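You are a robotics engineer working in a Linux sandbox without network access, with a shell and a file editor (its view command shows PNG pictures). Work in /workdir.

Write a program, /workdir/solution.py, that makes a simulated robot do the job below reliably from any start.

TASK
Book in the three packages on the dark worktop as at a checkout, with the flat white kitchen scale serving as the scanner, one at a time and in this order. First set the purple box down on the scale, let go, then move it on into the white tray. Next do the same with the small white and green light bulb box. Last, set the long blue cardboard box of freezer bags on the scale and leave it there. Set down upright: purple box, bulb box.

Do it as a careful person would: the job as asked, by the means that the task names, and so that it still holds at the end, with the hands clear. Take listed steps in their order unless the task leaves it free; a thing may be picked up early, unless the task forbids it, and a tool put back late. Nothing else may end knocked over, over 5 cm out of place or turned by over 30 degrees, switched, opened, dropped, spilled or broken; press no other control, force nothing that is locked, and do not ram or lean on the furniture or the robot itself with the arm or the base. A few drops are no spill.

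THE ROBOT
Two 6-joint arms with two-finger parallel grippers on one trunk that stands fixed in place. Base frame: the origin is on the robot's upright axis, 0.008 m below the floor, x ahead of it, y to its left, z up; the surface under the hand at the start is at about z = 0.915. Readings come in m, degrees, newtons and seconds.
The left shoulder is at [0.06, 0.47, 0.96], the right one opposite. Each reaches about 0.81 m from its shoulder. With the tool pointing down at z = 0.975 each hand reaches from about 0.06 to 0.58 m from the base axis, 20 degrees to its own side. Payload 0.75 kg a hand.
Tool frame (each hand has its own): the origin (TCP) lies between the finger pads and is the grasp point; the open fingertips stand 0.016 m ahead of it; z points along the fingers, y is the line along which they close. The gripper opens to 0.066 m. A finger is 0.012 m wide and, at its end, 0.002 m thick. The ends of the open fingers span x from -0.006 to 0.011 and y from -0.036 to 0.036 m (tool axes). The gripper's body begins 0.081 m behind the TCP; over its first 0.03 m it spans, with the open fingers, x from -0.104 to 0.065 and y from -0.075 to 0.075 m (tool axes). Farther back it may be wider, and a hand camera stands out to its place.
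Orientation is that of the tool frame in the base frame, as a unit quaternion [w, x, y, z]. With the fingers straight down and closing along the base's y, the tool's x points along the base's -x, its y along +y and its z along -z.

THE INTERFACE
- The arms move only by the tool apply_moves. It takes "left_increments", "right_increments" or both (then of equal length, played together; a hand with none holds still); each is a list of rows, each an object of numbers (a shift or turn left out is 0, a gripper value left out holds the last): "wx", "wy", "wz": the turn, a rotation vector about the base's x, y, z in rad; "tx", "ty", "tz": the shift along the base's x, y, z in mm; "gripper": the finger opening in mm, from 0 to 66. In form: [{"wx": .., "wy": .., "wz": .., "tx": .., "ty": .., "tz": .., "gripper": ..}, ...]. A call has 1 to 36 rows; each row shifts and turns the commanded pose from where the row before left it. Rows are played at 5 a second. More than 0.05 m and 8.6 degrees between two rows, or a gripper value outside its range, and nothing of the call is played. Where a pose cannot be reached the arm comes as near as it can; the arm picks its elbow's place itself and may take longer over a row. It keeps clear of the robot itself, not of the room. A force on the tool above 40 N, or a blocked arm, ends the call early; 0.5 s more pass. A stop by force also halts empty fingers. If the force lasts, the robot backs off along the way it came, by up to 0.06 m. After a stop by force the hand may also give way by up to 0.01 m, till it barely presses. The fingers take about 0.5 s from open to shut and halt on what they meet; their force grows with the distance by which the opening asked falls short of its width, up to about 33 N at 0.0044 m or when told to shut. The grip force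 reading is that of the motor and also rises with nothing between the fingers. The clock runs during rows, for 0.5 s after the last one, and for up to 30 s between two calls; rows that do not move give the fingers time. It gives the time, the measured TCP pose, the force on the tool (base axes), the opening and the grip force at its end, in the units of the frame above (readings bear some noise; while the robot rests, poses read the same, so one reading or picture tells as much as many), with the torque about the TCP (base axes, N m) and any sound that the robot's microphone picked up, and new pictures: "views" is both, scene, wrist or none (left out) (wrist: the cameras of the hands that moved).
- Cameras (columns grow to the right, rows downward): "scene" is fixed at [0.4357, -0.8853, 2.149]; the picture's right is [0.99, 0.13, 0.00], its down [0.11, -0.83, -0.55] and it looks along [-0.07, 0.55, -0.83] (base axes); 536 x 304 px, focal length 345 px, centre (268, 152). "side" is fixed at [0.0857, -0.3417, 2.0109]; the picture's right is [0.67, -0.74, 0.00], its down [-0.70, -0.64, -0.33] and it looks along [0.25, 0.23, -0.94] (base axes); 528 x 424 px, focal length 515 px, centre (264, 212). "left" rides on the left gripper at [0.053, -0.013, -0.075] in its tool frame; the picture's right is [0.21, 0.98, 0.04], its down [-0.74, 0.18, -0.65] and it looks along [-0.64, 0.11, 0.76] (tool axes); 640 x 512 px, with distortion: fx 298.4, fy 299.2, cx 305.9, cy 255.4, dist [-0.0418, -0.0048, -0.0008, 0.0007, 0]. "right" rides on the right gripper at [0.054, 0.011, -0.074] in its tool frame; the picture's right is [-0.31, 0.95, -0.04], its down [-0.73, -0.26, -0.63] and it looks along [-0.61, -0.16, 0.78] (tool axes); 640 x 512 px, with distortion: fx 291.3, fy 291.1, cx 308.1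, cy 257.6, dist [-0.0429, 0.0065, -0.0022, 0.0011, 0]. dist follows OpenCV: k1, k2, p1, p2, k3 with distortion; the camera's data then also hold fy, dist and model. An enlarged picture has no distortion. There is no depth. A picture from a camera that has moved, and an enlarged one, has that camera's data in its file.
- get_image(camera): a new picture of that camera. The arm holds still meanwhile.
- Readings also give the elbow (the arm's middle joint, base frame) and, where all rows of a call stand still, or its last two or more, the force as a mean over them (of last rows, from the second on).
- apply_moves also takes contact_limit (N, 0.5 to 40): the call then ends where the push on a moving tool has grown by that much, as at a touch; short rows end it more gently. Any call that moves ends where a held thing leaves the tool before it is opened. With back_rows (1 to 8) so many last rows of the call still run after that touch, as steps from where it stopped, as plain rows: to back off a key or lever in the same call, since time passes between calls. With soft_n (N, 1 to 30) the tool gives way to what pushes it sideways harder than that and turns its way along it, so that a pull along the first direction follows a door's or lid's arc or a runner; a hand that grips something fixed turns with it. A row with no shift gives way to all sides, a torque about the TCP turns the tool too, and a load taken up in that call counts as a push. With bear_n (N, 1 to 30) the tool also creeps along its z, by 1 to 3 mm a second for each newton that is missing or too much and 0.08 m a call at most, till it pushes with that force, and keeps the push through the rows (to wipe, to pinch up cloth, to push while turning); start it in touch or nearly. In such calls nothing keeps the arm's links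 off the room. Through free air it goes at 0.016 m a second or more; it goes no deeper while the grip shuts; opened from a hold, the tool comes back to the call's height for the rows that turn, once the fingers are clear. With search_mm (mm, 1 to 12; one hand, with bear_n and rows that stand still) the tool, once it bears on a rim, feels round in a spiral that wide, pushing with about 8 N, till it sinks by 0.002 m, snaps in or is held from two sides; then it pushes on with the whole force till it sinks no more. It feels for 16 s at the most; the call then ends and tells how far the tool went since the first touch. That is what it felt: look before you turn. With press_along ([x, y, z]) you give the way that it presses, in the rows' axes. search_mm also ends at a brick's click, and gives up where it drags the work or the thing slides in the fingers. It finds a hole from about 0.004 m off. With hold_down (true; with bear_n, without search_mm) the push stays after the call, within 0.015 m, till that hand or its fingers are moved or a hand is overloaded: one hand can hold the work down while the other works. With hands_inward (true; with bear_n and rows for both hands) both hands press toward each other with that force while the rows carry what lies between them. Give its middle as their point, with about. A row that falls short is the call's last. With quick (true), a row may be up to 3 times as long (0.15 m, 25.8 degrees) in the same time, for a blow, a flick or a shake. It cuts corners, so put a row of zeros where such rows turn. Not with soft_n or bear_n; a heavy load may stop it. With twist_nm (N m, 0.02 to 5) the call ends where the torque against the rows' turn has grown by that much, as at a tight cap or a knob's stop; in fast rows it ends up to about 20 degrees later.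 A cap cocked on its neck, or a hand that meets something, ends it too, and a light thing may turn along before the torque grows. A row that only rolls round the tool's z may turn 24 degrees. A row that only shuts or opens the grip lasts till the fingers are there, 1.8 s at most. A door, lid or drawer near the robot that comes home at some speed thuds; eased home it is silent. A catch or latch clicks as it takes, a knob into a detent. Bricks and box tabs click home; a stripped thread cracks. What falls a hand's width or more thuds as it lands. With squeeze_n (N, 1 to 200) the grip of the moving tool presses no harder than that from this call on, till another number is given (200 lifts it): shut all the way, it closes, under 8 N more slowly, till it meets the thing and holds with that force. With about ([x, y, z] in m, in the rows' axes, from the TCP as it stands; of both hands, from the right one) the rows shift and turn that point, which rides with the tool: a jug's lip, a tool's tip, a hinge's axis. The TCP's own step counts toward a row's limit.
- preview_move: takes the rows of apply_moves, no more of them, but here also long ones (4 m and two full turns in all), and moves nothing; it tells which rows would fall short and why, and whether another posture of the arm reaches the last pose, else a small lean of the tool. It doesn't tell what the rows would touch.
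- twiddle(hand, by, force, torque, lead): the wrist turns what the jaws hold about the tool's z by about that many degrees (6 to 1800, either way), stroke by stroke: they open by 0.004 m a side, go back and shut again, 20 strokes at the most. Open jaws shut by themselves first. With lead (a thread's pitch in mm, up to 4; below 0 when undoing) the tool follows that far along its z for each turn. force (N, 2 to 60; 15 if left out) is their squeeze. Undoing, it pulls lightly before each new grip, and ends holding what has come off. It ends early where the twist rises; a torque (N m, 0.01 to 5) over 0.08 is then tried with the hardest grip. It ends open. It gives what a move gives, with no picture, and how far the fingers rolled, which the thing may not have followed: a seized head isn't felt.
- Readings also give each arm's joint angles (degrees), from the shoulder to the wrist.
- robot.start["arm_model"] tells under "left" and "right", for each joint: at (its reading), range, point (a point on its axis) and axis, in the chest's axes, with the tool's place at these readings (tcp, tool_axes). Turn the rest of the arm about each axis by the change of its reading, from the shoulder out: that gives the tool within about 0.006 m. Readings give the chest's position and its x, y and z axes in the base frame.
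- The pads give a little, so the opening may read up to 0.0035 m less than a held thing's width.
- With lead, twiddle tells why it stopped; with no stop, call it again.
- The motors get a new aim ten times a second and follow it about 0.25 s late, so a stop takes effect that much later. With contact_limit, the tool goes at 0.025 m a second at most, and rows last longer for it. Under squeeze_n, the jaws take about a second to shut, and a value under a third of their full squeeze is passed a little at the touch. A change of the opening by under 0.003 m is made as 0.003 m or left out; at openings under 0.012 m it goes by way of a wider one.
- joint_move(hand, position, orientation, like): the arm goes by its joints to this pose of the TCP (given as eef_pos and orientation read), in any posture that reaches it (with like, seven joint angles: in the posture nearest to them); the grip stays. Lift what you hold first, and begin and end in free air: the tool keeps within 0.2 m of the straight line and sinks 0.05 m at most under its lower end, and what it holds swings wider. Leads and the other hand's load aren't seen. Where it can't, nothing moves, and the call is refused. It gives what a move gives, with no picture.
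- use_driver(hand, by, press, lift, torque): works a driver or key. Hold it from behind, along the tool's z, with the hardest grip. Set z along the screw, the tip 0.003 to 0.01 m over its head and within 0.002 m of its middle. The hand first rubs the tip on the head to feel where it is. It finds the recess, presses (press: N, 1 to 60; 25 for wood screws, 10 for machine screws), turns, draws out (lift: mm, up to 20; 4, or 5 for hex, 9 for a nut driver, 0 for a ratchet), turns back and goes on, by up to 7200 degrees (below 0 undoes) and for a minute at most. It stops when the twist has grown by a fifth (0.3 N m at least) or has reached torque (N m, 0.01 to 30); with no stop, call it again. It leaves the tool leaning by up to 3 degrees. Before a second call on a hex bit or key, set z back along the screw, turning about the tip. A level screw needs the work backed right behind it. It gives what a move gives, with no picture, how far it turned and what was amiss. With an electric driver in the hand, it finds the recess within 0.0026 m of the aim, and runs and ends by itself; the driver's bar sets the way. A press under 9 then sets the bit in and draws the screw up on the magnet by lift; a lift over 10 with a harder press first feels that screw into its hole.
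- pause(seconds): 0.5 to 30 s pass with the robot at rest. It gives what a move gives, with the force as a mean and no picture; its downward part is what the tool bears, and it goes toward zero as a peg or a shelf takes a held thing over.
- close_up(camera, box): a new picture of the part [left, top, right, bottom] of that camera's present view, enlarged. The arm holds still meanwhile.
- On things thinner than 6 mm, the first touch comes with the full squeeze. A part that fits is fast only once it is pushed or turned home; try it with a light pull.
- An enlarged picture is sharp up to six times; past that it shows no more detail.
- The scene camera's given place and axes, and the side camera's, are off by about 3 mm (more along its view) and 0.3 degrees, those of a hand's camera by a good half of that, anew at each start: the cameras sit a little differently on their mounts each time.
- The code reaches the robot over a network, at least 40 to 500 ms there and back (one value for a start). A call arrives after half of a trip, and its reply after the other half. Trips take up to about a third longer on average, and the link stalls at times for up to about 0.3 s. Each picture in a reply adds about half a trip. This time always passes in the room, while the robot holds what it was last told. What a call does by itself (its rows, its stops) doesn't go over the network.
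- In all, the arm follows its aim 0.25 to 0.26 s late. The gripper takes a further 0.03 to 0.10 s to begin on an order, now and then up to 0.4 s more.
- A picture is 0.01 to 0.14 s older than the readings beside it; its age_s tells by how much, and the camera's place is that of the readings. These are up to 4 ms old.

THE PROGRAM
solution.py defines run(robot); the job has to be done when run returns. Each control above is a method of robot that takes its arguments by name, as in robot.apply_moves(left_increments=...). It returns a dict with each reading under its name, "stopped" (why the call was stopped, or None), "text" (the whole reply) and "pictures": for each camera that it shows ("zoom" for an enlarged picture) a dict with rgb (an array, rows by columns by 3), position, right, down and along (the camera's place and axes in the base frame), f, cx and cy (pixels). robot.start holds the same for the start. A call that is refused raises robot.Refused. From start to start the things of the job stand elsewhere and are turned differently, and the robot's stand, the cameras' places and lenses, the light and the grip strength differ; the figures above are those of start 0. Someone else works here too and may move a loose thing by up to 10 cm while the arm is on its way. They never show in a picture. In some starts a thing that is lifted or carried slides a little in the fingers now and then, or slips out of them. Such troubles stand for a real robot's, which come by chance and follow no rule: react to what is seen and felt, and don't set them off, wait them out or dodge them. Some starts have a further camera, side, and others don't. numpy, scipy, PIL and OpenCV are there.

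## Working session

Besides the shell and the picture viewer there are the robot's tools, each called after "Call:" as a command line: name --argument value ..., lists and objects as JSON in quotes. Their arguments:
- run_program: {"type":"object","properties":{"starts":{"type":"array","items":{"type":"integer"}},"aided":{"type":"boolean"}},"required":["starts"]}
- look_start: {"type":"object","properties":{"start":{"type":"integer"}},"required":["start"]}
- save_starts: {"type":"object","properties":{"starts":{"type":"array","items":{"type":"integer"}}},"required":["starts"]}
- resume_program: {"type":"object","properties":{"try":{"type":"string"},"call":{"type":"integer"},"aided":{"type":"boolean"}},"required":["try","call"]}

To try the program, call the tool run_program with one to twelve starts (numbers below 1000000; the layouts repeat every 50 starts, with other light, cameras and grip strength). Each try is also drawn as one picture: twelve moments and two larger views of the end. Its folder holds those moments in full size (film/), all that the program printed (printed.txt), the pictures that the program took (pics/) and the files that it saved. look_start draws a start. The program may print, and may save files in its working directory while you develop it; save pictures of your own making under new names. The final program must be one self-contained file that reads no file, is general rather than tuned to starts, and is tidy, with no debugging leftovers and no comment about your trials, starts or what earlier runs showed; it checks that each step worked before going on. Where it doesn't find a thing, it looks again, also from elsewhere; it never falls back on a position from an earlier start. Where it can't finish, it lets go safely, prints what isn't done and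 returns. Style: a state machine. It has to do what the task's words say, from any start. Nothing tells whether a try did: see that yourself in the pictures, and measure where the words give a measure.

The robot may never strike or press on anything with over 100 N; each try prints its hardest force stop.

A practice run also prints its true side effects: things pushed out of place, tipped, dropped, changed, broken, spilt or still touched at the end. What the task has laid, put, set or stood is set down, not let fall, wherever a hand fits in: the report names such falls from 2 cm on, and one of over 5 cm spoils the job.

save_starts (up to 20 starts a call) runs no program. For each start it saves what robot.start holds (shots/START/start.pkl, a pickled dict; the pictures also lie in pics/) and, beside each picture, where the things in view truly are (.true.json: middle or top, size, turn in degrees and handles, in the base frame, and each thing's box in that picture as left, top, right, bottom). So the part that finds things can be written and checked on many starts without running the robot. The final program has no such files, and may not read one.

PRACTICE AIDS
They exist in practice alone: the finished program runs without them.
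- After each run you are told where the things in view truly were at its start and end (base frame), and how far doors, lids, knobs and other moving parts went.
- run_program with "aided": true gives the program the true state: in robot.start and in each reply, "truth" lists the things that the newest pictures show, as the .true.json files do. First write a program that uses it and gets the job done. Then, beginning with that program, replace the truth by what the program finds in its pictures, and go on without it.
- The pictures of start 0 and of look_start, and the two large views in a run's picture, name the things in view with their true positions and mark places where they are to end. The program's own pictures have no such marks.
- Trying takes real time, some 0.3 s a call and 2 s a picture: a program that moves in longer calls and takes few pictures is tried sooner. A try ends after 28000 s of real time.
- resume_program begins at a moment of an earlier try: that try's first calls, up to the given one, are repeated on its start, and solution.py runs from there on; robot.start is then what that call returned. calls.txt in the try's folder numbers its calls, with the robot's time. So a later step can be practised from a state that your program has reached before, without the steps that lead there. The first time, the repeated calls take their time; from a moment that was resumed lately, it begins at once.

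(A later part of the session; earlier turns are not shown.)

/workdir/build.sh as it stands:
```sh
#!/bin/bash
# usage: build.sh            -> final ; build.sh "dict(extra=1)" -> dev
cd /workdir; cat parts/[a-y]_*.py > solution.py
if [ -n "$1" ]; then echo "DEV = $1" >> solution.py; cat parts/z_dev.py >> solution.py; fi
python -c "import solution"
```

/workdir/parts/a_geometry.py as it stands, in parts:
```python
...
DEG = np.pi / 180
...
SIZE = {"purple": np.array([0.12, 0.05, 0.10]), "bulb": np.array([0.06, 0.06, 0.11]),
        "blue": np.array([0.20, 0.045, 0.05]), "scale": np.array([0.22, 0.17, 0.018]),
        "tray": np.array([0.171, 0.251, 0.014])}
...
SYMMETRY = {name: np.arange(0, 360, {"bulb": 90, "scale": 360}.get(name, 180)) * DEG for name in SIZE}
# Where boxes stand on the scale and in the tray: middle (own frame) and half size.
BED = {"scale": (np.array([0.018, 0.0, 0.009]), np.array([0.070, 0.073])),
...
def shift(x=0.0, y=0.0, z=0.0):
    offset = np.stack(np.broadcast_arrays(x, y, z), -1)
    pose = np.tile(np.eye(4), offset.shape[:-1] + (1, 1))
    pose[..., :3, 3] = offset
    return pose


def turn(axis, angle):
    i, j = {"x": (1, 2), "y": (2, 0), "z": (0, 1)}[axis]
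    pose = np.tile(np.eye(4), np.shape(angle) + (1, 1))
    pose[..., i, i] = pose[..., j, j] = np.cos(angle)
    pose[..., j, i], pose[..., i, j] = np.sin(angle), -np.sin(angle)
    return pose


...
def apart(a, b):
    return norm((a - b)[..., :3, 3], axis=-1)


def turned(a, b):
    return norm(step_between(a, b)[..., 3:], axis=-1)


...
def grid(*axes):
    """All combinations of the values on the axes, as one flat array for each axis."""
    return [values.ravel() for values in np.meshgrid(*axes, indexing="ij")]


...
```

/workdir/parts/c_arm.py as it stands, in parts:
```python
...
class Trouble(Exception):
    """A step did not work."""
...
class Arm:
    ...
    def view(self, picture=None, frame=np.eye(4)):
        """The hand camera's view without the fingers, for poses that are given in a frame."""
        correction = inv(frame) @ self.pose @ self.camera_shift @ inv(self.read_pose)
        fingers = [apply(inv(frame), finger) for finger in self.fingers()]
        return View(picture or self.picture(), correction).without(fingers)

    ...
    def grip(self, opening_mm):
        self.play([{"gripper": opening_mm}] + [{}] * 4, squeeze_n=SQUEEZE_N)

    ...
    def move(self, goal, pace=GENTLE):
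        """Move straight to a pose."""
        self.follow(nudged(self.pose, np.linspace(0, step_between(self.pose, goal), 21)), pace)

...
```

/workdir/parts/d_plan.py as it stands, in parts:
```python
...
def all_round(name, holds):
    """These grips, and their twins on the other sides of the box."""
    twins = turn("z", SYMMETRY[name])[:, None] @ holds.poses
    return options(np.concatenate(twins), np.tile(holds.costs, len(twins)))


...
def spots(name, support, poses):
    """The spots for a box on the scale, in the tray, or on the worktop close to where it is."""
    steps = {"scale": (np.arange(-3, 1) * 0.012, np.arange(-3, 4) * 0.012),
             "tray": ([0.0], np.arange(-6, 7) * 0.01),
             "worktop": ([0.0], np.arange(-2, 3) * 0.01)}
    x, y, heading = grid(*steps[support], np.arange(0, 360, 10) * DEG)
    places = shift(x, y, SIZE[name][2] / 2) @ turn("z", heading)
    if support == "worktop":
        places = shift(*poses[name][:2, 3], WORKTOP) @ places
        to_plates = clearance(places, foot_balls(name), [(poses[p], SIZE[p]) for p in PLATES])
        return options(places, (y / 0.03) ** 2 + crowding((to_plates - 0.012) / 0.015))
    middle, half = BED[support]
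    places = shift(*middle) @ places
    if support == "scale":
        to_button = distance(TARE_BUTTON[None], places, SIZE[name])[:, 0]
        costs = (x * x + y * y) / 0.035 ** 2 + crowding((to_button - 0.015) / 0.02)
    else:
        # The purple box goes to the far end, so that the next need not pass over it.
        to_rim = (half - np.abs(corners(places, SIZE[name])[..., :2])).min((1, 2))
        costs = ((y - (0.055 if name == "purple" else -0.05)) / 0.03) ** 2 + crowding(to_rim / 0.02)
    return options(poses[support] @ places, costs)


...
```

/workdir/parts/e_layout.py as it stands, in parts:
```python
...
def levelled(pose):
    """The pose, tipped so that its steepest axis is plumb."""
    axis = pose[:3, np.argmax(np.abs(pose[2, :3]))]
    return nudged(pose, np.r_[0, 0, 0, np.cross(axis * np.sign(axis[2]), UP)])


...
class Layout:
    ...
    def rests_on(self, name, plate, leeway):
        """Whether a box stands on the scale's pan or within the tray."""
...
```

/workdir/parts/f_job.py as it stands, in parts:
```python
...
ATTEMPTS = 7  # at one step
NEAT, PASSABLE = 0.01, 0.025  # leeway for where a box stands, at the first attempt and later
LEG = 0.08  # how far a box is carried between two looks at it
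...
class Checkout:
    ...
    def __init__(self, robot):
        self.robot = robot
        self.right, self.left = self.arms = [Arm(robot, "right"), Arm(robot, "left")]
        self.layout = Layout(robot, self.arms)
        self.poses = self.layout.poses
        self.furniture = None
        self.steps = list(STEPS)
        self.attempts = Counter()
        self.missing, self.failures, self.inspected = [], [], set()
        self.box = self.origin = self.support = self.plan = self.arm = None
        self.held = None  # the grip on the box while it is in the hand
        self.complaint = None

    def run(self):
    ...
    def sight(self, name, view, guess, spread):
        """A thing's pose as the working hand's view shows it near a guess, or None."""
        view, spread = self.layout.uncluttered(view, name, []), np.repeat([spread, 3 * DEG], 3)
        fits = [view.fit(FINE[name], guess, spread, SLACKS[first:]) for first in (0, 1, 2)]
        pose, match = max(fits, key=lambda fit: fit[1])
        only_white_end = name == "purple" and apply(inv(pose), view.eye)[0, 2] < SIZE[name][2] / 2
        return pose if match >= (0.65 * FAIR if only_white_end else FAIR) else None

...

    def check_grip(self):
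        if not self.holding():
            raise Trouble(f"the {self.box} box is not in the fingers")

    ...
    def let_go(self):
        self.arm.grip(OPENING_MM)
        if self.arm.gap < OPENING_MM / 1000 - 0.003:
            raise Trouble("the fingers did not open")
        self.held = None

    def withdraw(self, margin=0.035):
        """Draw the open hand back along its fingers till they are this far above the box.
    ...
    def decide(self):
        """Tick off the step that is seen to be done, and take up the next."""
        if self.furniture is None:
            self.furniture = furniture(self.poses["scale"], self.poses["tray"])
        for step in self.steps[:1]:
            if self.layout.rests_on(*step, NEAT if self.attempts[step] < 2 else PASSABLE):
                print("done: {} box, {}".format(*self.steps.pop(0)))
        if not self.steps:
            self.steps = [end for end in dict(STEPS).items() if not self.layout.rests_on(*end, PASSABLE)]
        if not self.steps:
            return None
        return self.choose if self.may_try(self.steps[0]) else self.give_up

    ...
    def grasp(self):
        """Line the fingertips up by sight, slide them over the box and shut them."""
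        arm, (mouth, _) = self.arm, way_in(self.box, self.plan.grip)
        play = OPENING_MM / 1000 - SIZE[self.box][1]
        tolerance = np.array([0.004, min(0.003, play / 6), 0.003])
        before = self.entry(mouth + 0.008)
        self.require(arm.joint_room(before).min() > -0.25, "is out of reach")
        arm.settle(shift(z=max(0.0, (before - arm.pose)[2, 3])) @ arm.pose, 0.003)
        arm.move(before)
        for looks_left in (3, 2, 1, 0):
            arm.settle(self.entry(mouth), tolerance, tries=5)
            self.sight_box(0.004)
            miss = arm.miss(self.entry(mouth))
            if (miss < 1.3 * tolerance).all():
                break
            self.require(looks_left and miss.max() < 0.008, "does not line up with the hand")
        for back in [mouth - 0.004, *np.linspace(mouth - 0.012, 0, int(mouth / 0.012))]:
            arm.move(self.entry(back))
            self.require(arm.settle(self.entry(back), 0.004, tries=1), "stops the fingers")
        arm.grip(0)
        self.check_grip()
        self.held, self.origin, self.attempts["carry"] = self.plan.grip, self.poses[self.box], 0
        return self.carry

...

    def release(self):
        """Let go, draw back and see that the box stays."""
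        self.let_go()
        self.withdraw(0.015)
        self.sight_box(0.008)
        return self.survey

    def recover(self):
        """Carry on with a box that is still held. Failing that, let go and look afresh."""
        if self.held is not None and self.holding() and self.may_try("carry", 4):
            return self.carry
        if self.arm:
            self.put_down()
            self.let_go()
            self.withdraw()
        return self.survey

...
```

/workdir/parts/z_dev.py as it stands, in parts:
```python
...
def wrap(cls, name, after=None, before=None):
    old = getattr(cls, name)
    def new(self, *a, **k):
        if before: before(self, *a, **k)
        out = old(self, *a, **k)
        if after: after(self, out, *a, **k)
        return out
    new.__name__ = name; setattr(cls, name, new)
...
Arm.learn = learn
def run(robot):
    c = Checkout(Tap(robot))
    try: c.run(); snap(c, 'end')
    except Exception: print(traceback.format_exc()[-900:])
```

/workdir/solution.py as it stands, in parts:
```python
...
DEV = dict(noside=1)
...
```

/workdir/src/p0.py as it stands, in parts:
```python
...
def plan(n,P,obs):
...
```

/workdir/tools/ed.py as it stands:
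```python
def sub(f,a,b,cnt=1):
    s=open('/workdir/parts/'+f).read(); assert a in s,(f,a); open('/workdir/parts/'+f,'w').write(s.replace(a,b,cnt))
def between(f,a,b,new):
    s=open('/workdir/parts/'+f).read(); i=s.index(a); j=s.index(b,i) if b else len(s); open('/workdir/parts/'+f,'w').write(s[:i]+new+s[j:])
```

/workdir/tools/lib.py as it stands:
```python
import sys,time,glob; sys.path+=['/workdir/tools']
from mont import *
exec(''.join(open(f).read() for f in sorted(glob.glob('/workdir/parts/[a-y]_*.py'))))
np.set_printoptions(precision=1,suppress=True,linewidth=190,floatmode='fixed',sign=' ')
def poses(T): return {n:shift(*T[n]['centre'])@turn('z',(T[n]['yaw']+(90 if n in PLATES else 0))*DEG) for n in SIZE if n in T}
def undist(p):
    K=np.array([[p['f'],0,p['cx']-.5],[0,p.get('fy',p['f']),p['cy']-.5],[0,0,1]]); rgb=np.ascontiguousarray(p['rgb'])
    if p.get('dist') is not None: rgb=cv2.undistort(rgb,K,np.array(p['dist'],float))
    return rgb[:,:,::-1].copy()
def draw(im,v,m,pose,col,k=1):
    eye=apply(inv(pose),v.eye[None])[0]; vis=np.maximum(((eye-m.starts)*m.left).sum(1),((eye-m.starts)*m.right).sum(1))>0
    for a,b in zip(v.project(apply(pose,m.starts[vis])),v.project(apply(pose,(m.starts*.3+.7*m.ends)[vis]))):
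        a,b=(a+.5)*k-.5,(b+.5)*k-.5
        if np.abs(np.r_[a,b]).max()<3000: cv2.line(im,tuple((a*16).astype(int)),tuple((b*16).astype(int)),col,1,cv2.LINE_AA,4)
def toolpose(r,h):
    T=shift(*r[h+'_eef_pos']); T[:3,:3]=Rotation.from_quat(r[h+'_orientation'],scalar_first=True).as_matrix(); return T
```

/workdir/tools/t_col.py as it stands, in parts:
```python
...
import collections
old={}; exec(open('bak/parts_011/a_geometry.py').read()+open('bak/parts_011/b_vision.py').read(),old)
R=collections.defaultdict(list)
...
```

Call:
run_program --starts '[63,84,67,57]' --aided true

```text
start 63: the program ran to its end; ended at 339 s after 261 calls; force stops 0; side effects: none; picture: runs/017_start63/film.png
truly, at the start (base frame, m): household box middle [0.457, -0.115, 0.965], turned 28.0 degrees; kitchen scale pan top [0.467, 0.048, 0.933], turned -93.0 degrees; fruit tray top [0.42, 0.277, 0.921], turned -87.0 degrees; bulb box middle [0.36, -0.239, 0.97], turned -59.0 degrees; household box middle [0.494, -0.32, 0.94], turned 50.0 degrees; kitchen scale tare button middle [0.361, -0.002, 0.934], slid to -0.0 (shut 0.0, open 0.002); fruit tray middle [0.42, 0.277, 0.922], turned -87.0 degrees; kitchen scale middle [0.449, 0.048, 0.924], turned -93.0 degrees; mini oven door middle [0.586, 0.277, 1.127], turned to 0.0 degrees (shut 0.0, open 86.0); mini oven function dial middle [0.576, -0.002, 1.132], turned to 0.0 degrees (shut 0.0, open 140.0); mini oven timer dial middle [0.576, -0.002, 1.036], turned to 0.0 degrees (shut 0.0, open 240.0); mini oven temperature dial middle [0.576, -0.002, 1.227], turned to 0.0 degrees (shut 0.0, open 240.0); worktop drawer middle [0.534, 0.149, 0.769], slid to 0.0 (shut 0.0, open 0.4); blender plug middle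 [0.653, -0.197, 0.939], turned -16.0 degrees
truly, at the end (base frame, m): household box middle [0.412, 0.313, 0.971], turned -178.0 degrees; kitchen scale pan top [0.467, 0.048, 0.933], turned -93.0 degrees; fruit tray top [0.421, 0.276, 0.921], turned -87.0 degrees; bulb box middle [0.428, 0.237, 0.976], turned -7.0 degrees; household box middle [0.454, 0.041, 0.958], turned 57.0 degrees; fruit tray middle [0.421, 0.276, 0.922], turned -87.0 degrees; kitchen scale tare button middle [0.361, -0.002, 0.934], slid to -0.0 (shut 0.0, open 0.002)
truly, parts that move: kitchen scale tare button slides from 0 (shut) to 2 (open) mm: -0 at the start, -0 to -0 on the way, -0 at the end; mini oven door turns from 0 (shut) to 86 (open) degrees: 0 at the start, 0 to 0 on the way, 0 at the end; mini oven function dial turns from 0 (shut) to 140 (open) degrees: 0 at the start, 0 to 0 on the way, 0 at the end; mini oven timer dial turns from 0 (shut) to 240 (open) degrees: 0 at the start, 0 to 0 on the way, 0 at the end; mini oven temperature dial turns from 0 (shut) to 240 (open) degrees: 0 at the start, 0 to 0 on the way, 0 at the end; worktop drawer slides from 0 (shut) to 400 (open) mm: 0 at the start, 0 to 0 on the way, 0 at the end; blender speed dial turns from 0 (shut) to 120 (open) degrees: 0 at the start, 0 to 0 on the way, 0 at the end; drill bit case lid turns from 0 (shut) to 100 (open) degrees: 0 at the start, 0 to 0 on the way, 0 at the end
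done: purple box, scale
done: purple box, tray
done: bulb box, scale
approach: the bulb box is not where it was
the bulb box slid in the fingers
done: bulb box, tray
done: blue box, scale

start 84: the program ran to its end; ended at 333 s after 230 calls; force stops 0; side effects: none; picture: runs/017_start84/film.png
truly, at the start (base frame, m): household box middle [0.44, -0.281, 0.961], turned 157.0 degrees; kitchen scale pan top [0.473, -0.091, 0.929], turned -76.0 degrees; fruit tray top [0.431, 0.153, 0.917], turned -91.0 degrees; bulb box middle [0.419, -0.442, 0.966], turned -142.0 degrees; household box middle [0.408, -0.561, 0.936], turned 178.0 degrees; kitchen scale tare button middle [0.385, -0.169, 0.93], slid to -0.0 (shut 0.0, open 0.002); mini oven function dial middle [0.576, -0.148, 1.128], turned to 0.0 degrees (shut 0.0, open 140.0); mini oven temperature dial middle [0.576, -0.148, 1.223], turned to 0.0 degrees (shut 0.0, open 240.0); washing machine power button middle [0.327, 0.492, 0.843], slid to -0.0 (shut 0.0, open 0.003); kitchen scale middle [0.456, -0.095, 0.92], turned -76.0 degrees; mini oven timer dial middle [0.576, -0.148, 1.032], turned to 0.0 degrees (shut 0.0, open 240.0); washing machine start button middle [0.327, 0.492, 0.796], slid to -0.0 (shut 0.0, open 0.003); fruit tray middle [0.431, 0.153, 0.918], turned -91.0 degrees; washing machine delay button middle [0.329, 0.541, 0.786], slid to -0.0 (shut 0.0, open 0.003); washing machine rinse button middle [0.33, 0.573, 0.786], slid to -0.0 (shut 0.0, open 0.003); blender plug middle [0.585, -0.377, 0.935], turned 6.0 degrees
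truly, at the end (base frame, m): household box middle [0.432, 0.206, 0.967], turned -1.0 degrees; kitchen scale pan top [0.473, -0.091, 0.929], turned -76.0 degrees; fruit tray top [0.432, 0.153, 0.917], turned -91.0 degrees; bulb box middle [0.423, 0.111, 0.972], turned -19.0 degrees; household box middle [0.466, -0.088, 0.954], turned -105.0 degrees; fruit tray middle [0.432, 0.153, 0.918], turned -91.0 degrees; washing machine power button middle [0.327, 0.492, 0.843], slid to -0.0 (shut 0.0, open 0.003)
truly, parts that move: kitchen scale tare button slides from 0 (shut) to 2 (open) mm: -0 at the start, -0 to -0 on the way, -0 at the end; mini oven function dial turns from 0 (shut) to 140 (open) degrees: 0 at the start, 0 to 0 on the way, 0 at the end; mini oven temperature dial turns from 0 (shut) to 240 (open) degrees: 0 at the start, 0 to 0 on the way, 0 at the end; washing machine power button slides from 0 (shut) to 3 (open) mm: -0 at the start, -0 to -0 on the way, -0 at the end; mini oven timer dial turns from 0 (shut) to 240 (open) degrees: 0 at the start, 0 to 0 on the way, 0 at the end; washing machine start button slides from 0 (shut) to 3 (open) mm: -0 at the start, -0 to -0 on the way, -0 at the end; washing machine delay button slides from 0 (shut) to 3 (open) mm: -0 at the start, -0 to -0 on the way, -0 at the end; washing machine rinse button slides from 0 (shut) to 3 (open) mm: -0 at the start, -0 to -0 on the way, -0 at the end
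done: purple box, scale
done: purple box, tray
done: bulb box, scale
done: bulb box, tray
done: blue box, scale

start 67: the program ran to its end; ended at 406 s after 263 calls; force stops 0; side effects: none; picture: runs/017_start67/film.png
truly, at the start (base frame, m): household box middle [0.367, -0.309, 0.964], turned -23.0 degrees; kitchen scale pan top [0.441, -0.132, 0.932], turned -97.0 degrees; fruit tray top [0.431, 0.099, 0.92], turned -100.0 degrees; bulb box middle [0.422, -0.446, 0.969], turned 94.0 degrees; household box middle [0.41, -0.573, 0.939], turned 4.0 degrees; kitchen scale tare button middle [0.331, -0.174, 0.933], slid to -0.0 (shut 0.0, open 0.002); mini oven function dial middle [0.554, -0.193, 1.131], turned to 0.0 degrees (shut 0.0, open 140.0); mini oven temperature dial middle [0.554, -0.193, 1.226], turned to 0.0 degrees (shut 0.0, open 240.0); mini oven timer dial middle [0.554, -0.193, 1.035], turned to 0.0 degrees (shut 0.0, open 240.0); tumble dryer door middle [0.386, 0.728, 1.39], turned to 0.0 degrees (shut 0.0, open 115.0); tumble dryer condenser door middle [0.395, 0.84, 1.002], turned to 0.0 degrees (shut 0.0, open 110.0); kitchen scale middle [0.423, -0.13, 0.923], turned -97.0 degrees; blender plug middle [0.548, -0.422, 0.938], turned 2.0 degrees; washing machine programme dial middle [0.363, 0.715, 0.814], turned to 0.0 degrees (shut 0.0, open 280.0); washing machine power button middle [0.348, 0.463, 0.846], slid to -0.0 (shut 0.0, open 0.003); washing machine temperature button middle [0.362, 0.607, 0.789], slid to -0.0 (shut 0.0, open 0.003)
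truly, at the end (base frame, m): household box middle [0.436, 0.151, 0.97], turned 170.0 degrees; kitchen scale pan top [0.441, -0.132, 0.932], turned -97.0 degrees; fruit tray top [0.432, 0.1, 0.92], turned -100.0 degrees; bulb box middle [0.425, 0.044, 0.975], turned -120.0 degrees; household box middle [0.442, -0.13, 0.957], turned 63.0 degrees; kitchen scale tare button middle [0.331, -0.174, 0.933], slid to -0.0 (shut 0.0, open 0.002); kitchen scale middle [0.423, -0.13, 0.923], turned -97.0 degrees; washing machine power button middle [0.348, 0.463, 0.846], slid to -0.0 (shut 0.0, open 0.003); fruit tray middle [0.432, 0.1, 0.921], turned -100.0 degrees; washing machine start button middle [0.348, 0.463, 0.799], slid to -0.0 (shut 0.0, open 0.003)
truly, parts that move: kitchen scale tare button slides from 0 (shut) to 2 (open) mm: -0 at the start, -0 to -0 on the way, -0 at the end; mini oven function dial turns from 0 (shut) to 140 (open) degrees: 0 at the start, 0 to 0 on the way, 0 at the end; mini oven temperature dial turns from 0 (shut) to 240 (open) degrees: 0 at the start, 0 to 0 on the way, 0 at the end; mini oven timer dial turns from 0 (shut) to 240 (open) degrees: 0 at the start, 0 to 0 on the way, 0 at the end; tumble dryer door turns from 0 (shut) to 115 (open) degrees: 0 at the start, 0 to 0 on the way, 0 at the end; tumble dryer condenser door turns from 0 (shut) to 110 (open) degrees: 0 at the start, 0 to 0 on the way, 0 at the end; washing machine programme dial turns from 0 (shut) to 280 (open) degrees: 0 at the start, 0 to 0 on the way, 0 at the end; washing machine power button slides from 0 (shut) to 3 (open) mm: -0 at the start, -0 to -0 on the way, -0 at the end
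done: purple box, scale
done: purple box, tray
done: bulb box, scale
the bulb box slid in the fingers
done: bulb box, tray
done: blue box, scale

start 57: the program ran to its end; ended at 319 s after 212 calls; force stops 0; side effects: none; picture: runs/017_start57/film.png
truly, at the start (base frame, m): household box middle [0.348, -0.217, 0.967], turned 66.0 degrees; kitchen scale pan top [0.425, -0.053, 0.935], turned -102.0 degrees; fruit tray top [0.401, 0.19, 0.923], turned -98.0 degrees; bulb box middle [0.412, -0.351, 0.972], turned 131.0 degrees; household box middle [0.406, -0.48, 0.942], turned -31.0 degrees; kitchen scale tare button middle [0.312, -0.086, 0.936], slid to -0.0 (shut 0.0, open 0.002); mini oven function dial middle [0.524, -0.118, 1.134], turned to 0.0 degrees (shut 0.0, open 140.0); mini oven timer dial middle [0.524, -0.118, 1.038], turned to 0.0 degrees (shut 0.0, open 240.0); kitchen scale middle [0.407, -0.05, 0.926], turned -102.0 degrees; mini oven temperature dial middle [0.524, -0.118, 1.229], turned to 0.0 degrees (shut 0.0, open 240.0); fruit tray middle [0.401, 0.19, 0.924], turned -98.0 degrees; mini oven door middle [0.567, 0.158, 1.129], turned to 0.0 degrees (shut 0.0, open 86.0); blender plug middle [0.561, -0.3, 0.941], turned -14.0 degrees; blender speed dial middle [0.625, -0.339, 1.017], turned to 0.0 degrees (shut 0.0, open 120.0); drill bit case middle [0.678, -0.221, 1.048], turned -98.0 degrees; drill bit case lid middle [0.68, -0.199, 1.048], turned to 0.0 degrees (shut 0.0, open 100.0)
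truly, at the end (base frame, m): household box middle [0.408, 0.237, 0.973], turned 172.0 degrees; kitchen scale pan top [0.425, -0.053, 0.935], turned -102.0 degrees; fruit tray top [0.402, 0.19, 0.923], turned -98.0 degrees; bulb box middle [0.392, 0.136, 0.978], turned -179.0 degrees; household box middle [0.423, -0.058, 0.96], turned 59.0 degrees; kitchen scale tare button middle [0.312, -0.086, 0.936], slid to -0.0 (shut 0.0, open 0.002); fruit tray middle [0.402, 0.19, 0.924], turned -98.0 degrees; kitchen scale middle [0.407, -0.05, 0.926], turned -102.0 degrees; washing machine power button middle [0.316, 0.537, 0.849], slid to -0.0 (shut 0.0, open 0.003); mini oven function dial middle [0.524, -0.118, 1.134], turned to 0.0 degrees (shut 0.0, open 140.0)
truly, parts that move: kitchen scale tare button slides from 0 (shut) to 2 (open) mm: -0 at the start, -0 to -0 on the way, -0 at the end; mini oven function dial turns from 0 (shut) to 140 (open) degrees: 0 at the start, 0 to 0 on the way, 0 at the end; mini oven timer dial turns from 0 (shut) to 240 (open) degrees: 0 at the start, 0 to 0 on the way, 0 at the end; mini oven temperature dial turns from 0 (shut) to 240 (open) degrees: 0 at the start, 0 to 0 on the way, 0 at the end; mini oven door turns from 0 (shut) to 86 (open) degrees: 0 at the start, 0 to 0 on the way, 0 at the end; blender speed dial turns from 0 (shut) to 120 (open) degrees: 0 at the start, 0 to 0 on the way, 0 at the end; drill bit case lid turns from 0 (shut) to 100 (open) degrees: 0 at the start, 0 to 0 on the way, 0 at the end; worktop drawer slides from 0 (shut) to 400 (open) mm: 0 at the start, 0 to 0 on the way, 0 at the end
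done: purple box, scale
done: purple box, tray
done: bulb box, scale
done: bulb box, tray
done: blue box, scale
```

```bash
cd /workdir && python - <<'E'
exec(open('tools/ed.py').read())
sub('z_dev.py','''def run(robot):''','''DROPPED = set()
def drop(s):
    key = s.steps[0]; here = s.arm.pose @ inv(s.held)
    if DEV.get('drop') and key not in DROPPED and key[0] in DEV['drop'] and apart(here, s.origin) > apart(here, s.plan.spot):
        DROPPED.add(key); print('DROP', key, here[:3, 3] * 1000)
        s.arm.grip(66); s.arm.move(s.arm.pose @ shift(z=-.012)); s.arm.grip(0)
wrap(Checkout, 'slid', before=drop)
def run(robot):''')
E
./build.sh "dict(drop=('purple','bulb','blue'))"
```

```text
(no output)
```

Call:
run_program --starts '[100,104,109,111]' --aided true

```text
start 100: the program ran to its end; ended at 521 s after 353 calls; force stops 0; side effects: none; picture: runs/018_start100/film.png
truly, at the start (base frame, m): household box middle [0.384, -0.267, 0.965], turned 123.0 degrees; kitchen scale pan top [0.427, -0.082, 0.933], turned -90.0 degrees; fruit tray top [0.413, 0.158, 0.921], turned -105.0 degrees; bulb box middle [0.337, -0.396, 0.97], turned 84.0 degrees; household box middle [0.343, -0.508, 0.94], turned 25.0 degrees; kitchen scale tare button middle [0.323, -0.137, 0.935], slid to -0.0 (shut 0.0, open 0.002); mini oven function dial middle [0.535, -0.143, 1.132], turned to 0.0 degrees (shut 0.0, open 140.0); kitchen scale middle [0.409, -0.082, 0.924], turned -90.0 degrees; mini oven timer dial middle [0.535, -0.143, 1.036], turned to 0.0 degrees (shut 0.0, open 240.0); mini oven temperature dial middle [0.535, -0.143, 1.228], turned to 0.0 degrees (shut 0.0, open 240.0); washing machine power button middle [0.333, 0.513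, 0.847], slid to -0.0 (shut 0.0, open 0.003); blender plug middle [0.528, -0.372, 0.94], turned 2.0 degrees; fruit tray middle [0.413, 0.158, 0.922], turned -105.0 degrees; washing machine start button middle [0.333, 0.513, 0.8], slid to -0.0 (shut 0.0, open 0.003); blender speed dial middle [0.634, -0.366, 1.015], turned to 0.0 degrees (shut 0.0, open 120.0); washing machine delay button middle [0.338, 0.562, 0.79], slid to -0.0 (shut 0.0, open 0.003)
truly, at the end (base frame, m): household box middle [0.43, 0.212, 0.971], turned -17.0 degrees; kitchen scale pan top [0.427, -0.082, 0.933], turned -90.0 degrees; fruit tray top [0.415, 0.157, 0.921], turned -105.0 degrees; bulb box middle [0.4, 0.111, 0.976], turned 164.0 degrees; household box middle [0.428, -0.084, 0.958], turned 70.0 degrees; kitchen scale tare button middle [0.323, -0.137, 0.935], slid to -0.0 (shut 0.0, open 0.002); fruit tray middle [0.415, 0.157, 0.922], turned -105.0 degrees; kitchen scale middle [0.409, -0.082, 0.924], turned -90.0 degrees
truly, parts that move: kitchen scale tare button slides from 0 (shut) to 2 (open) mm: -0 at the start, -0 to -0 on the way, -0 at the end; mini oven function dial turns from 0 (shut) to 140 (open) degrees: 0 at the start, 0 to 0 on the way, 0 at the end; mini oven timer dial turns from 0 (shut) to 240 (open) degrees: 0 at the start, 0 to 0 on the way, 0 at the end; mini oven temperature dial turns from 0 (shut) to 240 (open) degrees: 0 at the start, 0 to 0 on the way, 0 at the end; washing machine power button slides from 0 (shut) to 3 (open) mm: -0 at the start, -0 to -0 on the way, -0 at the end; washing machine start button slides from 0 (shut) to 3 (open) mm: -0 at the start, -0 to -0 on the way, -0 at the end; blender speed dial turns from 0 (shut)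 to 120 (open) degrees: 0 at the start, 0 to 0 on the way, 0 at the end; washing machine delay button slides from 0 (shut) to 3 (open) mm: -0 at the start, -0 to -0 on the way, -0 at the end
DROP ('purple', 'scale') [ 404.9 -158.7  997.6]
the purple box slid in the fingers
done: purple box, scale
DROP ('purple', 'tray') [  420.1    89.8  1001.1]
carry: the purple box is not in the fingers
the purple box slid in the fingers
done: purple box, tray
approach: the bulb box is not where it was
DROP ('bulb', 'scale') [ 405.2 -215.7 1001.1]
carry: the bulb box is not in the fingers
done: bulb box, scale
DROP ('bulb', 'tray') [  413.7    47.7  1007.9]
carry: the bulb box is not in the fingers
done: bulb box, tray
the blue box slid in the fingers
DROP ('blue', 'scale') [ 387.8 -296.2  970.0]
carry: the blue box is not in the fingers
done: blue box, scale

start 104: the program ran to its end; ended at 485 s after 340 calls; force stops 0; side effects: none; picture: runs/018_start104/film.png
truly, at the start (base frame, m): household box middle [0.367, -0.178, 0.957], turned -91.0 degrees; kitchen scale pan top [0.415, -0.009, 0.925], turned -96.0 degrees; fruit tray top [0.347, 0.241, 0.913], turned -85.0 degrees; bulb box middle [0.463, -0.338, 0.962], turned 119.0 degrees; household box middle [0.339, -0.444, 0.932], turned 86.0 degrees; kitchen scale tare button middle [0.306, -0.052, 0.926], slid to -0.0 (shut 0.0, open 0.002); kitchen scale middle [0.397, -0.007, 0.916], turned -96.0 degrees; mini oven function dial middle [0.528, -0.056, 1.124], turned to 0.0 degrees (shut 0.0, open 140.0); mini oven timer dial middle [0.528, -0.056, 1.028], turned to 0.0 degrees (shut 0.0, open 240.0); fruit tray middle [0.347, 0.241, 0.914], turned -85.0 degrees; mini oven temperature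 dial middle [0.528, -0.056, 1.219], turned to 0.0 degrees (shut 0.0, open 240.0); mini oven door middle [0.527, 0.223, 1.119], turned to 0.0 degrees (shut 0.0, open 86.0); blender plug middle [0.56, -0.282, 0.931], turned 11.0 degrees; blender speed dial middle [0.663, -0.258, 1.007], turned to 0.0 degrees (shut 0.0, open 120.0); drill bit case middle [0.699, -0.125, 1.038], turned -86.0 degrees; drill bit case lid middle [0.696, -0.103, 1.038], turned to 0.0 degrees (shut 0.0, open 100.0)
truly, at the end (base frame, m): household box middle [0.345, 0.287, 0.963], turned 4.0 degrees; kitchen scale pan top [0.415, -0.009, 0.925], turned -96.0 degrees; fruit tray top [0.348, 0.238, 0.913], turned -85.0 degrees; bulb box middle [0.353, 0.19, 0.968], turned 176.0 degrees; household box middle [0.413, -0.011, 0.95], turned 74.0 degrees; fruit tray middle [0.348, 0.238, 0.914], turned -85.0 degrees; kitchen scale tare button middle [0.306, -0.052, 0.926], slid to -0.0 (shut 0.0, open 0.002); washing machine power button middle [0.22, 0.558, 0.839], slid to -0.0 (shut 0.0, open 0.003); mini oven door middle [0.527, 0.223, 1.119], turned to 0.0 degrees (shut 0.0, open 86.0); kitchen scale middle [0.397, -0.007, 0.916], turned -96.0 degrees
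truly, parts that move: kitchen scale tare button slides from 0 (shut) to 2 (open) mm: -0 at the start, -0 to -0 on the way, -0 at the end; mini oven function dial turns from 0 (shut) to 140 (open) degrees: 0 at the start, 0 to 0 on the way, 0 at the end; mini oven timer dial turns from 0 (shut) to 240 (open) degrees: 0 at the start, 0 to 0 on the way, 0 at the end; mini oven temperature dial turns from 0 (shut) to 240 (open) degrees: 0 at the start, 0 to 0 on the way, 0 at the end; mini oven door turns from 0 (shut) to 86 (open) degrees: 0 at the start, 0 to 0 on the way, 0 at the end; blender speed dial turns from 0 (shut) to 120 (open) degrees: 0 at the start, 0 to 0 on the way, 0 at the end; drill bit case lid turns from 0 (shut) to 100 (open) degrees: 0 at the start, 0 to 0 on the way, 0 at the end; worktop drawer slides from 0 (shut) to 400 (open) mm: 0 at the start, 0 to 0 on the way, 0 at the end
DROP ('purple', 'scale') [397.3 -58.6 994.6]
the purple box slid in the fingers
done: purple box, scale
the purple box slid in the fingers
DROP ('purple', 'tray') [ 373.5  151.9  995.8]
carry: the purple box is not in the fingers
done: purple box, tray
DROP ('bulb', 'scale') [ 440.2 -144.5 1000.7]
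carry: the bulb box is not in the fingers
done: bulb box, scale
the bulb box slid in the fingers
DROP ('bulb', 'tray') [  382.5   104.9  1004.5]
carry: the bulb box is not in the fingers
release: the bulb box is not where it was
done: bulb box, tray
DROP ('blue', 'scale') [ 379.6 -223.5  970.4]
carry: the blue box is not in the fingers
done: blue box, scale

start 109: the program ran to its end; ended at 610 s after 410 calls; force stops 0; side effects: none; picture: runs/018_start109/film.png
truly, at the start (base frame, m): household box middle [0.363, -0.185, 0.96], turned 7.0 degrees; kitchen scale pan top [0.422, -0.023, 0.928], turned -90.0 degrees; fruit tray top [0.394, 0.209, 0.916], turned -92.0 degrees; bulb box middle [0.31, -0.285, 0.965], turned -174.0 degrees; household box middle [0.425, -0.392, 0.935], turned 8.0 degrees; kitchen scale tare button middle [0.318, -0.079, 0.929], slid to -0.0 (shut 0.0, open 0.002); kitchen scale middle [0.404, -0.023, 0.919], turned -90.0 degrees; fruit tray middle [0.394, 0.209, 0.917], turned -92.0 degrees; mini oven function dial middle [0.538, -0.075, 1.127], turned to 0.0 degrees (shut 0.0, open 140.0); mini oven timer dial middle [0.538, -0.075, 1.031], turned to 0.0 degrees (shut 0.0, open 240.0); mini oven temperature dial middle [0.538, -0.075, 1.222], turned to 0.0 degrees (shut 0.0, open 240.0); mini oven door middle [0.561, 0.203, 1.122], turned to 0.0 degrees (shut 0.0, open 86.0); blender plug middle [0.55, -0.304, 0.934], turned 6.0 degrees; blender speed dial middle [0.655, -0.289, 1.01], turned to 0.0 degrees (shut 0.0, open 120.0); worktop drawer middle [0.503, 0.077, 0.764], slid to 0.0 (shut 0.0, open 0.4)
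truly, at the end (base frame, m): household box middle [0.396, 0.259, 0.966], turned -2.0 degrees; kitchen scale pan top [0.422, -0.023, 0.928], turned -90.0 degrees; fruit tray top [0.396, 0.208, 0.916], turned -92.0 degrees; bulb box middle [0.393, 0.158, 0.971], turned 177.0 degrees; household box middle [0.419, -0.027, 0.953], turned 71.0 degrees; kitchen scale tare button middle [0.318, -0.079, 0.929], slid to -0.0 (shut 0.0, open 0.002); fruit tray middle [0.396, 0.208, 0.917], turned -92.0 degrees; kitchen scale middle [0.404, -0.023, 0.919], turned -90.0 degrees; washing machine power button middle [0.285, 0.563, 0.842], slid to -0.0 (shut 0.0, open 0.003)
truly, parts that move: kitchen scale tare button slides from 0 (shut) to 2 (open) mm: -0 at the start, -0 to -0 on the way, -0 at the end; mini oven function dial turns from 0 (shut) to 140 (open) degrees: 0 at the start, 0 to 0 on the way, 0 at the end; mini oven timer dial turns from 0 (shut) to 240 (open) degrees: 0 at the start, 0 to 0 on the way, 0 at the end; mini oven temperature dial turns from 0 (shut) to 240 (open) degrees: 0 at the start, 0 to 0 on the way, 0 at the end; mini oven door turns from 0 (shut) to 86 (open) degrees: 0 at the start, 0 to 0 on the way, 0 at the end; blender speed dial turns from 0 (shut) to 120 (open) degrees: 0 at the start, 0 to 0 on the way, 0 at the end; worktop drawer slides from 0 (shut) to 400 (open) mm: 0 at the start, 0 to 0 on the way, 0 at the end; washing machine power button slides from 0 (shut) to 3 (open) mm: -0 at the start, -0 to -0 on the way, -0 at the end
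DROP ('purple', 'scale') [ 384.6 -105.4  996.9]
the purple box slid in the fingers
the purple box slid in the fingers
the purple box slid in the fingers
the purple box slid in the fingers
done: purple box, scale
DROP ('purple', 'tray') [  414.8   128.5  1000.6]
carry: the purple box is not in the fingers
the purple box slid in the fingers
done: purple box, tray
DROP ('bulb', 'scale') [ 362.0 -155.6  999.1]
carry: the bulb box is not in the fingers
done: bulb box, scale
DROP ('bulb', 'tray') [  399.9   110.6  1003.5]
carry: the bulb box is not in the fingers
release: the bulb box is not where it was
done: bulb box, tray
DROP ('blue', 'scale') [ 394.7 -168.9  970.9]
carry: the blue box is not in the fingers
done: blue box, scale

start 111: the program ran to its end; ended at 538 s after 319 calls; force stops 0; side effects: none; picture: runs/018_start111/film.png
truly, at the start (base frame, m): household box middle [0.43, -0.233, 0.953], turned 1.0 degrees; kitchen scale pan top [0.428, -0.054, 0.921], turned -106.0 degrees; fruit tray top [0.395, 0.19, 0.909], turned -100.0 degrees; bulb box middle [0.37, -0.364, 0.958], turned 138.0 degrees; household box middle [0.398, -0.493, 0.928], turned -8.0 degrees; kitchen scale tare button middle [0.313, -0.079, 0.923], slid to -0.0 (shut 0.0, open 0.002); mini oven function dial middle [0.531, -0.1, 1.12], turned to 0.0 degrees (shut 0.0, open 140.0); mini oven timer dial middle [0.531, -0.1, 1.024], turned to 0.0 degrees (shut 0.0, open 240.0); mini oven temperature dial middle [0.531, -0.1, 1.216], turned to 0.0 degrees (shut 0.0, open 240.0); blender plug middle [0.561, -0.302, 0.928], turned -2.0 degrees; kitchen scale middle [0.41, -0.049, 0.912], turned -106.0 degrees; blender speed dial middle [0.64, -0.318, 1.003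], turned to 0.0 degrees (shut 0.0, open 120.0); washing machine power button middle [0.298, 0.546, 0.836], slid to -0.0 (shut 0.0, open 0.003); fruit tray middle [0.395, 0.19, 0.91], turned -100.0 degrees; mini oven door middle [0.563, 0.177, 1.116], turned to 0.0 degrees (shut 0.0, open 86.0); washing machine start button middle [0.298, 0.546, 0.789], slid to -0.0 (shut 0.0, open 0.003)
truly, at the end (base frame, m): household box middle [0.405, 0.239, 0.959], turned 169.0 degrees; kitchen scale pan top [0.428, -0.054, 0.921], turned -106.0 degrees; fruit tray top [0.396, 0.189, 0.909], turned -100.0 degrees; bulb box middle [0.4, 0.099, 0.969], turned -104.0 degrees; household box middle [0.425, -0.059, 0.946], turned 65.0 degrees; kitchen scale tare button middle [0.313, -0.079, 0.923], slid to -0.0 (shut 0.0, open 0.002); fruit tray middle [0.396, 0.189, 0.91], turned -100.0 degrees; kitchen scale middle [0.41, -0.049, 0.912], turned -106.0 degrees; washing machine power button middle [0.298, 0.546, 0.836], slid to -0.0 (shut 0.0, open 0.003)
truly, parts that move: kitchen scale tare button slides from 0 (shut) to 2 (open) mm: -0 at the start, -0 to -0 on the way, -0 at the end; mini oven function dial turns from 0 (shut) to 140 (open) degrees: 0 at the start, 0 to 0 on the way, 0 at the end; mini oven timer dial turns from 0 (shut) to 240 (open) degrees: 0 at the start, 0 to 0 on the way, 0 at the end; mini oven temperature dial turns from 0 (shut) to 240 (open) degrees: 0 at the start, 0 to 0 on the way, 0 at the end; blender speed dial turns from 0 (shut) to 120 (open) degrees: 0 at the start, 0 to 0 on the way, 0 at the end; washing machine power button slides from 0 (shut) to 3 (open) mm: -0 at the start, -0 to -0 on the way, -0 at the end; mini oven door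 turns from 0 (shut) to 86 (open) degrees: 0 at the start, 0 to 0 on the way, 0 at the end; washing machine start button slides from 0 (shut) to 3 (open) mm: -0 at the start, -0 to -0 on the way, -0 at the end
DROP ('purple', 'scale') [ 421.0 -127.2  996.6]
the purple box slid in the fingers
done: purple box, scale
DROP ('purple', 'tray') [  403.3   118.3  1000.8]
carry: the purple box is not in the fingers
done: purple box, tray
DROP ('bulb', 'scale') [ 398.0 -210.3 1002.4]
carry: the bulb box is not in the fingers
done: bulb box, scale
DROP ('bulb', 'tray') [  395.9    88.3  1007.3]
carry: the bulb box is not in the fingers
done: bulb box, tray
DROP ('blue', 'scale') [ 395.0 -270.3  970.9]
carry: the blue box is not in the fingers
done: blue box, scale
```

```bash
cd /workdir && python tools/sum.py runs/018_* | cut -c1-300;  python tools/an.py runs/018_start111 all 'bulb>tray' | grep -E "^(gra|rec|rel|set|sea)|accept (bulb|tray)|get_image|learn" | cut -c1-100 | tail -22; python tools/an.py runs/018_start104 release 'bulb>tray' | cut -c1-100;  python tools/an.py runs/018_start109 release 'bulb>tray' | tail -4| cut -c1-100
```

```text
start100 rS lT rec sea lT rec rS rec rS lT rec sea lT rS rec rS  | beliefs sc57 tr68 pu57 bl61 bu55 | missed pu pu pu pu bu bu bu bu bu bu bl bu bu | zooms 50 unlearnt 1 wrist [ 13  63  64] Fz 11 4 15 | moved bulb84@139app | cpu 70 mem 313
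start104 rS lT rec lT rS rec sea rS lT rec lT rec rS rec sea rS  | beliefs sc64 tr61 pu59 bl63 bu56 | missed pu bu bu bu bu bu bu bu bl bu bl bu | zooms 42 unlearnt 2 wrist [ 42  50  53] Fz 8 5 18 | moved | cpu 65 mem 302
start109 rS lT rec sea lT rS rec rS lT rec sea lT rec sea rS rec sea rS sea  | beliefs sc58 tr73 pu61 bl63 bu56 | missed bu pu pu pu pu pu pu pu bu bu bu bu bu bu bu bu bu bu bl bu bu bu bu bu bu | zooms 54 unlearnt 2 wrist [ 37  63  65] Fz 10 20 16 | moved | cpu 93 mem 329
start111 rS lT rec sea lT rS rec rS lT rec sea rS rec sea rS sea  | beliefs sc64 tr78 pu58 bl58 bu59 | missed pu pu pu bu bu bu bu bl bu bu bu bu bu | zooms 48 unlearnt 0 wrist [ 74  74  75] Fz 13 4 18 | moved | cpu 62 mem 319
   200 get_image left ([0.426, -0.055, 0.976], -146.0, 0)
      learn True [-1.8 -0.5  3.7  0.1 -0.5 -1.0]
grasp bulb tray left [ 0.5  0.9 -0.5 -0.6  2.2 -1.2  1.5 -2.1  8.4] [ 0.4  0.7  1.7]
   205 get_image left ([0.426, -0.055, 0.976], -146.0, 0)
   214 get_image left ([0.427, -0.056, 1.004], -146.0, 0)
   216 get_image left ([0.419, -0.008, 1.006], -132.0, 1)
   218 get_image left ([0.406, 0.041, 1.004], -118.0, 1)
recover bulb tray left
      accept tray 0.84 [-1.9 -2.9  5.0  0.0  0.0  0.5]
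      accept bulb 0.26 [-14.7 -32.7   0.0  -0.0  -0.0   1.1]
      accept bulb 0.52 [ -8.4 -28.8 -25.0 -87.2  22.3  -0.5]
search bulb tray left
   235 get_image right ([0.4, 0.099, 0.969], -104.0, 10)
      accept bulb 0.65 [ 4.1  4.2  0.0 -9.3  1.8 -0.1]
release bulb tray left
   252 l n5 cmd [ 0  0  0] got [-0.1 -0.4 -0.4] F [ 0  2  3] 0.066 
   253 l n3 cmd [  1.2   3.6  22.4] got [-2.2  1.9  6.0] F [-1 -1 -9] 0.066 
   254 l n4 cmd [  1.7   1.8  18.7] got [  1.7   2.0  17.9] F [ 0 -1 -8] 0.066 
   255 l n4 cmd [-0.0  2.8 20.6] got [  0.9   2.1  20.9] F [ 0 -2 -8] 0.066 
   256 l n5 cmd [-1.1  4.3 24.3] got [  0.5   4.1  25.1] F [ 0 -2 -8] 0.066 
   257 get_image left ([0.353, 0.19, 0.968], 176.0, 0)
      fit bulb 0.42 [ 2.7  1.6  1.2 -0.5  0.1 -0.8]
      fit bulb 0.42 [ 2.7  1.6  1.2 -0.5  0.1 -0.8]
      fit bulb 0.42 [ 2.8  1.6  1.3 -0.5  0.1 -0.8]
   306 get_image left ([0.393, 0.158, 0.971], 177.0, 0)
      fit bulb 0.37 [ 2.6 -2.3 -3.4 -0.1  0.8  0.3]
      fit bulb 0.37 [ 2.6 -2.3 -3.3 -0.1  0.8  0.3]
      fit bulb 0.37 [ 2.6 -2.3 -3.3 -0.1  0.7  0.3]
```

```bash
cd /workdir && python - <<'E'
exec(open('tools/ed.py').read())
between('f_job.py','''    def release(self):''','''    def recover(self):''','''    def release(self):
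        """Let go, draw back and see that the box does not lean."""
        self.let_go()
        self.withdraw(0.015)
        pose = self.sight(self.box, self.arm.view(), self.plan.spot, 0.008)
        if pose is not None:
            self.poses[self.box] = pose
            if turned(pose, levelled(pose)) > 7 * DEG:
                raise Trouble(f"the {self.box} box leans")
        self.placed = (self.box, self.support)
        return self.survey

''')
between('f_job.py','''        for step in self.steps[:1]:''','''        if not self.steps:
            self.steps = [''','''        leeway = NEAT if self.attempts[self.placed] < 3 else PASSABLE
        if self.placed == self.steps[0] and self.layout.rests_on(*self.placed, leeway):
            print("done: {} box, {}".format(*self.steps.pop(0)))
''')
sub('f_job.py','NEAT, PASSABLE = 0.01, 0.025  # leeway for where a box stands, at the first attempt and later','NEAT, PASSABLE = 0.007, 0.02  # leeway for where a box stands, at the first attempts and later')
sub('f_job.py','''        self.complaint = None
''','''        self.placed = None  # the box and support of the last setting down
        self.complaint = None
''')
sub('f_job.py','''        self.held, self.origin, self.attempts["carry"] = self.plan.grip, self.poses[self.box], 0
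''','''        self.held, self.origin, self.placed = self.plan.grip, self.poses[self.box], None
        self.attempts["carry"] = 0
''')
sub('f_job.py','< 0.004\n\n    def check_grip','< 0.0055\n\n    def check_grip')
sub('d_plan.py','''    twins = turn("z", SYMMETRY[name])[:, None] @ holds.poses
''','''    heading, roll = grid(SYMMETRY[name], ROLLS[name][:2])
    twins = (turn("z", heading) @ turn("x", roll))[:, None] @ holds.poses
''')
sub('d_plan.py','''    x, y, heading = grid(*steps[support], np.arange(0, 360, 10) * DEG)
    places = shift(x, y, SIZE[name][2] / 2) @ turn("z", heading)
''','''    x, y, heading, roll = grid(*steps[support], np.arange(0, 360, 10) * DEG, ROLLS[name])
    places = shift(x, y, SIZE[name][2] / 2) @ turn("z", heading) @ turn("x", roll)
''')
sub('a_geometry.py','''# Where boxes stand''','''# Turns about its length with which a box may be set down.
ROLLS = {"purple": [0.0], "bulb": [0.0], "blue": [0.0, 90 * DEG, -90 * DEG]}
# Where boxes stand''')
sub('z_dev.py','''        s.arm.grip(66);''','''        if DEV.get('tip'):
            mid = shift(*here[:3, 3]); sign = np.sign((inv(here) @ s.arm.shoulder)[1, 3])
            R = turn('x', -sign * 60 * DEG) if key[0] == 'blue' else turn('y', DEV['tip'] * np.sign(s.held[1, 1]) * 50 * DEG)
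            s.arm.move(shift(z=.015) @ here @ R @ s.held); s.arm.grip(66); s.arm.move(shift(z=.01) @ s.arm.pose @ shift(z=-.04)); s.arm.move(shift(z=.03) @ here @ s.held)
        s.arm.grip(66);''')
sub('z_dev.py',"key[0] in DEV['drop']","key[0] + '>' + key[1] in DEV['drop']")
E
./build.sh "dict(drop=('bulb>scale','blue>scale'),tip=1)"
```

```text
(no output)
```

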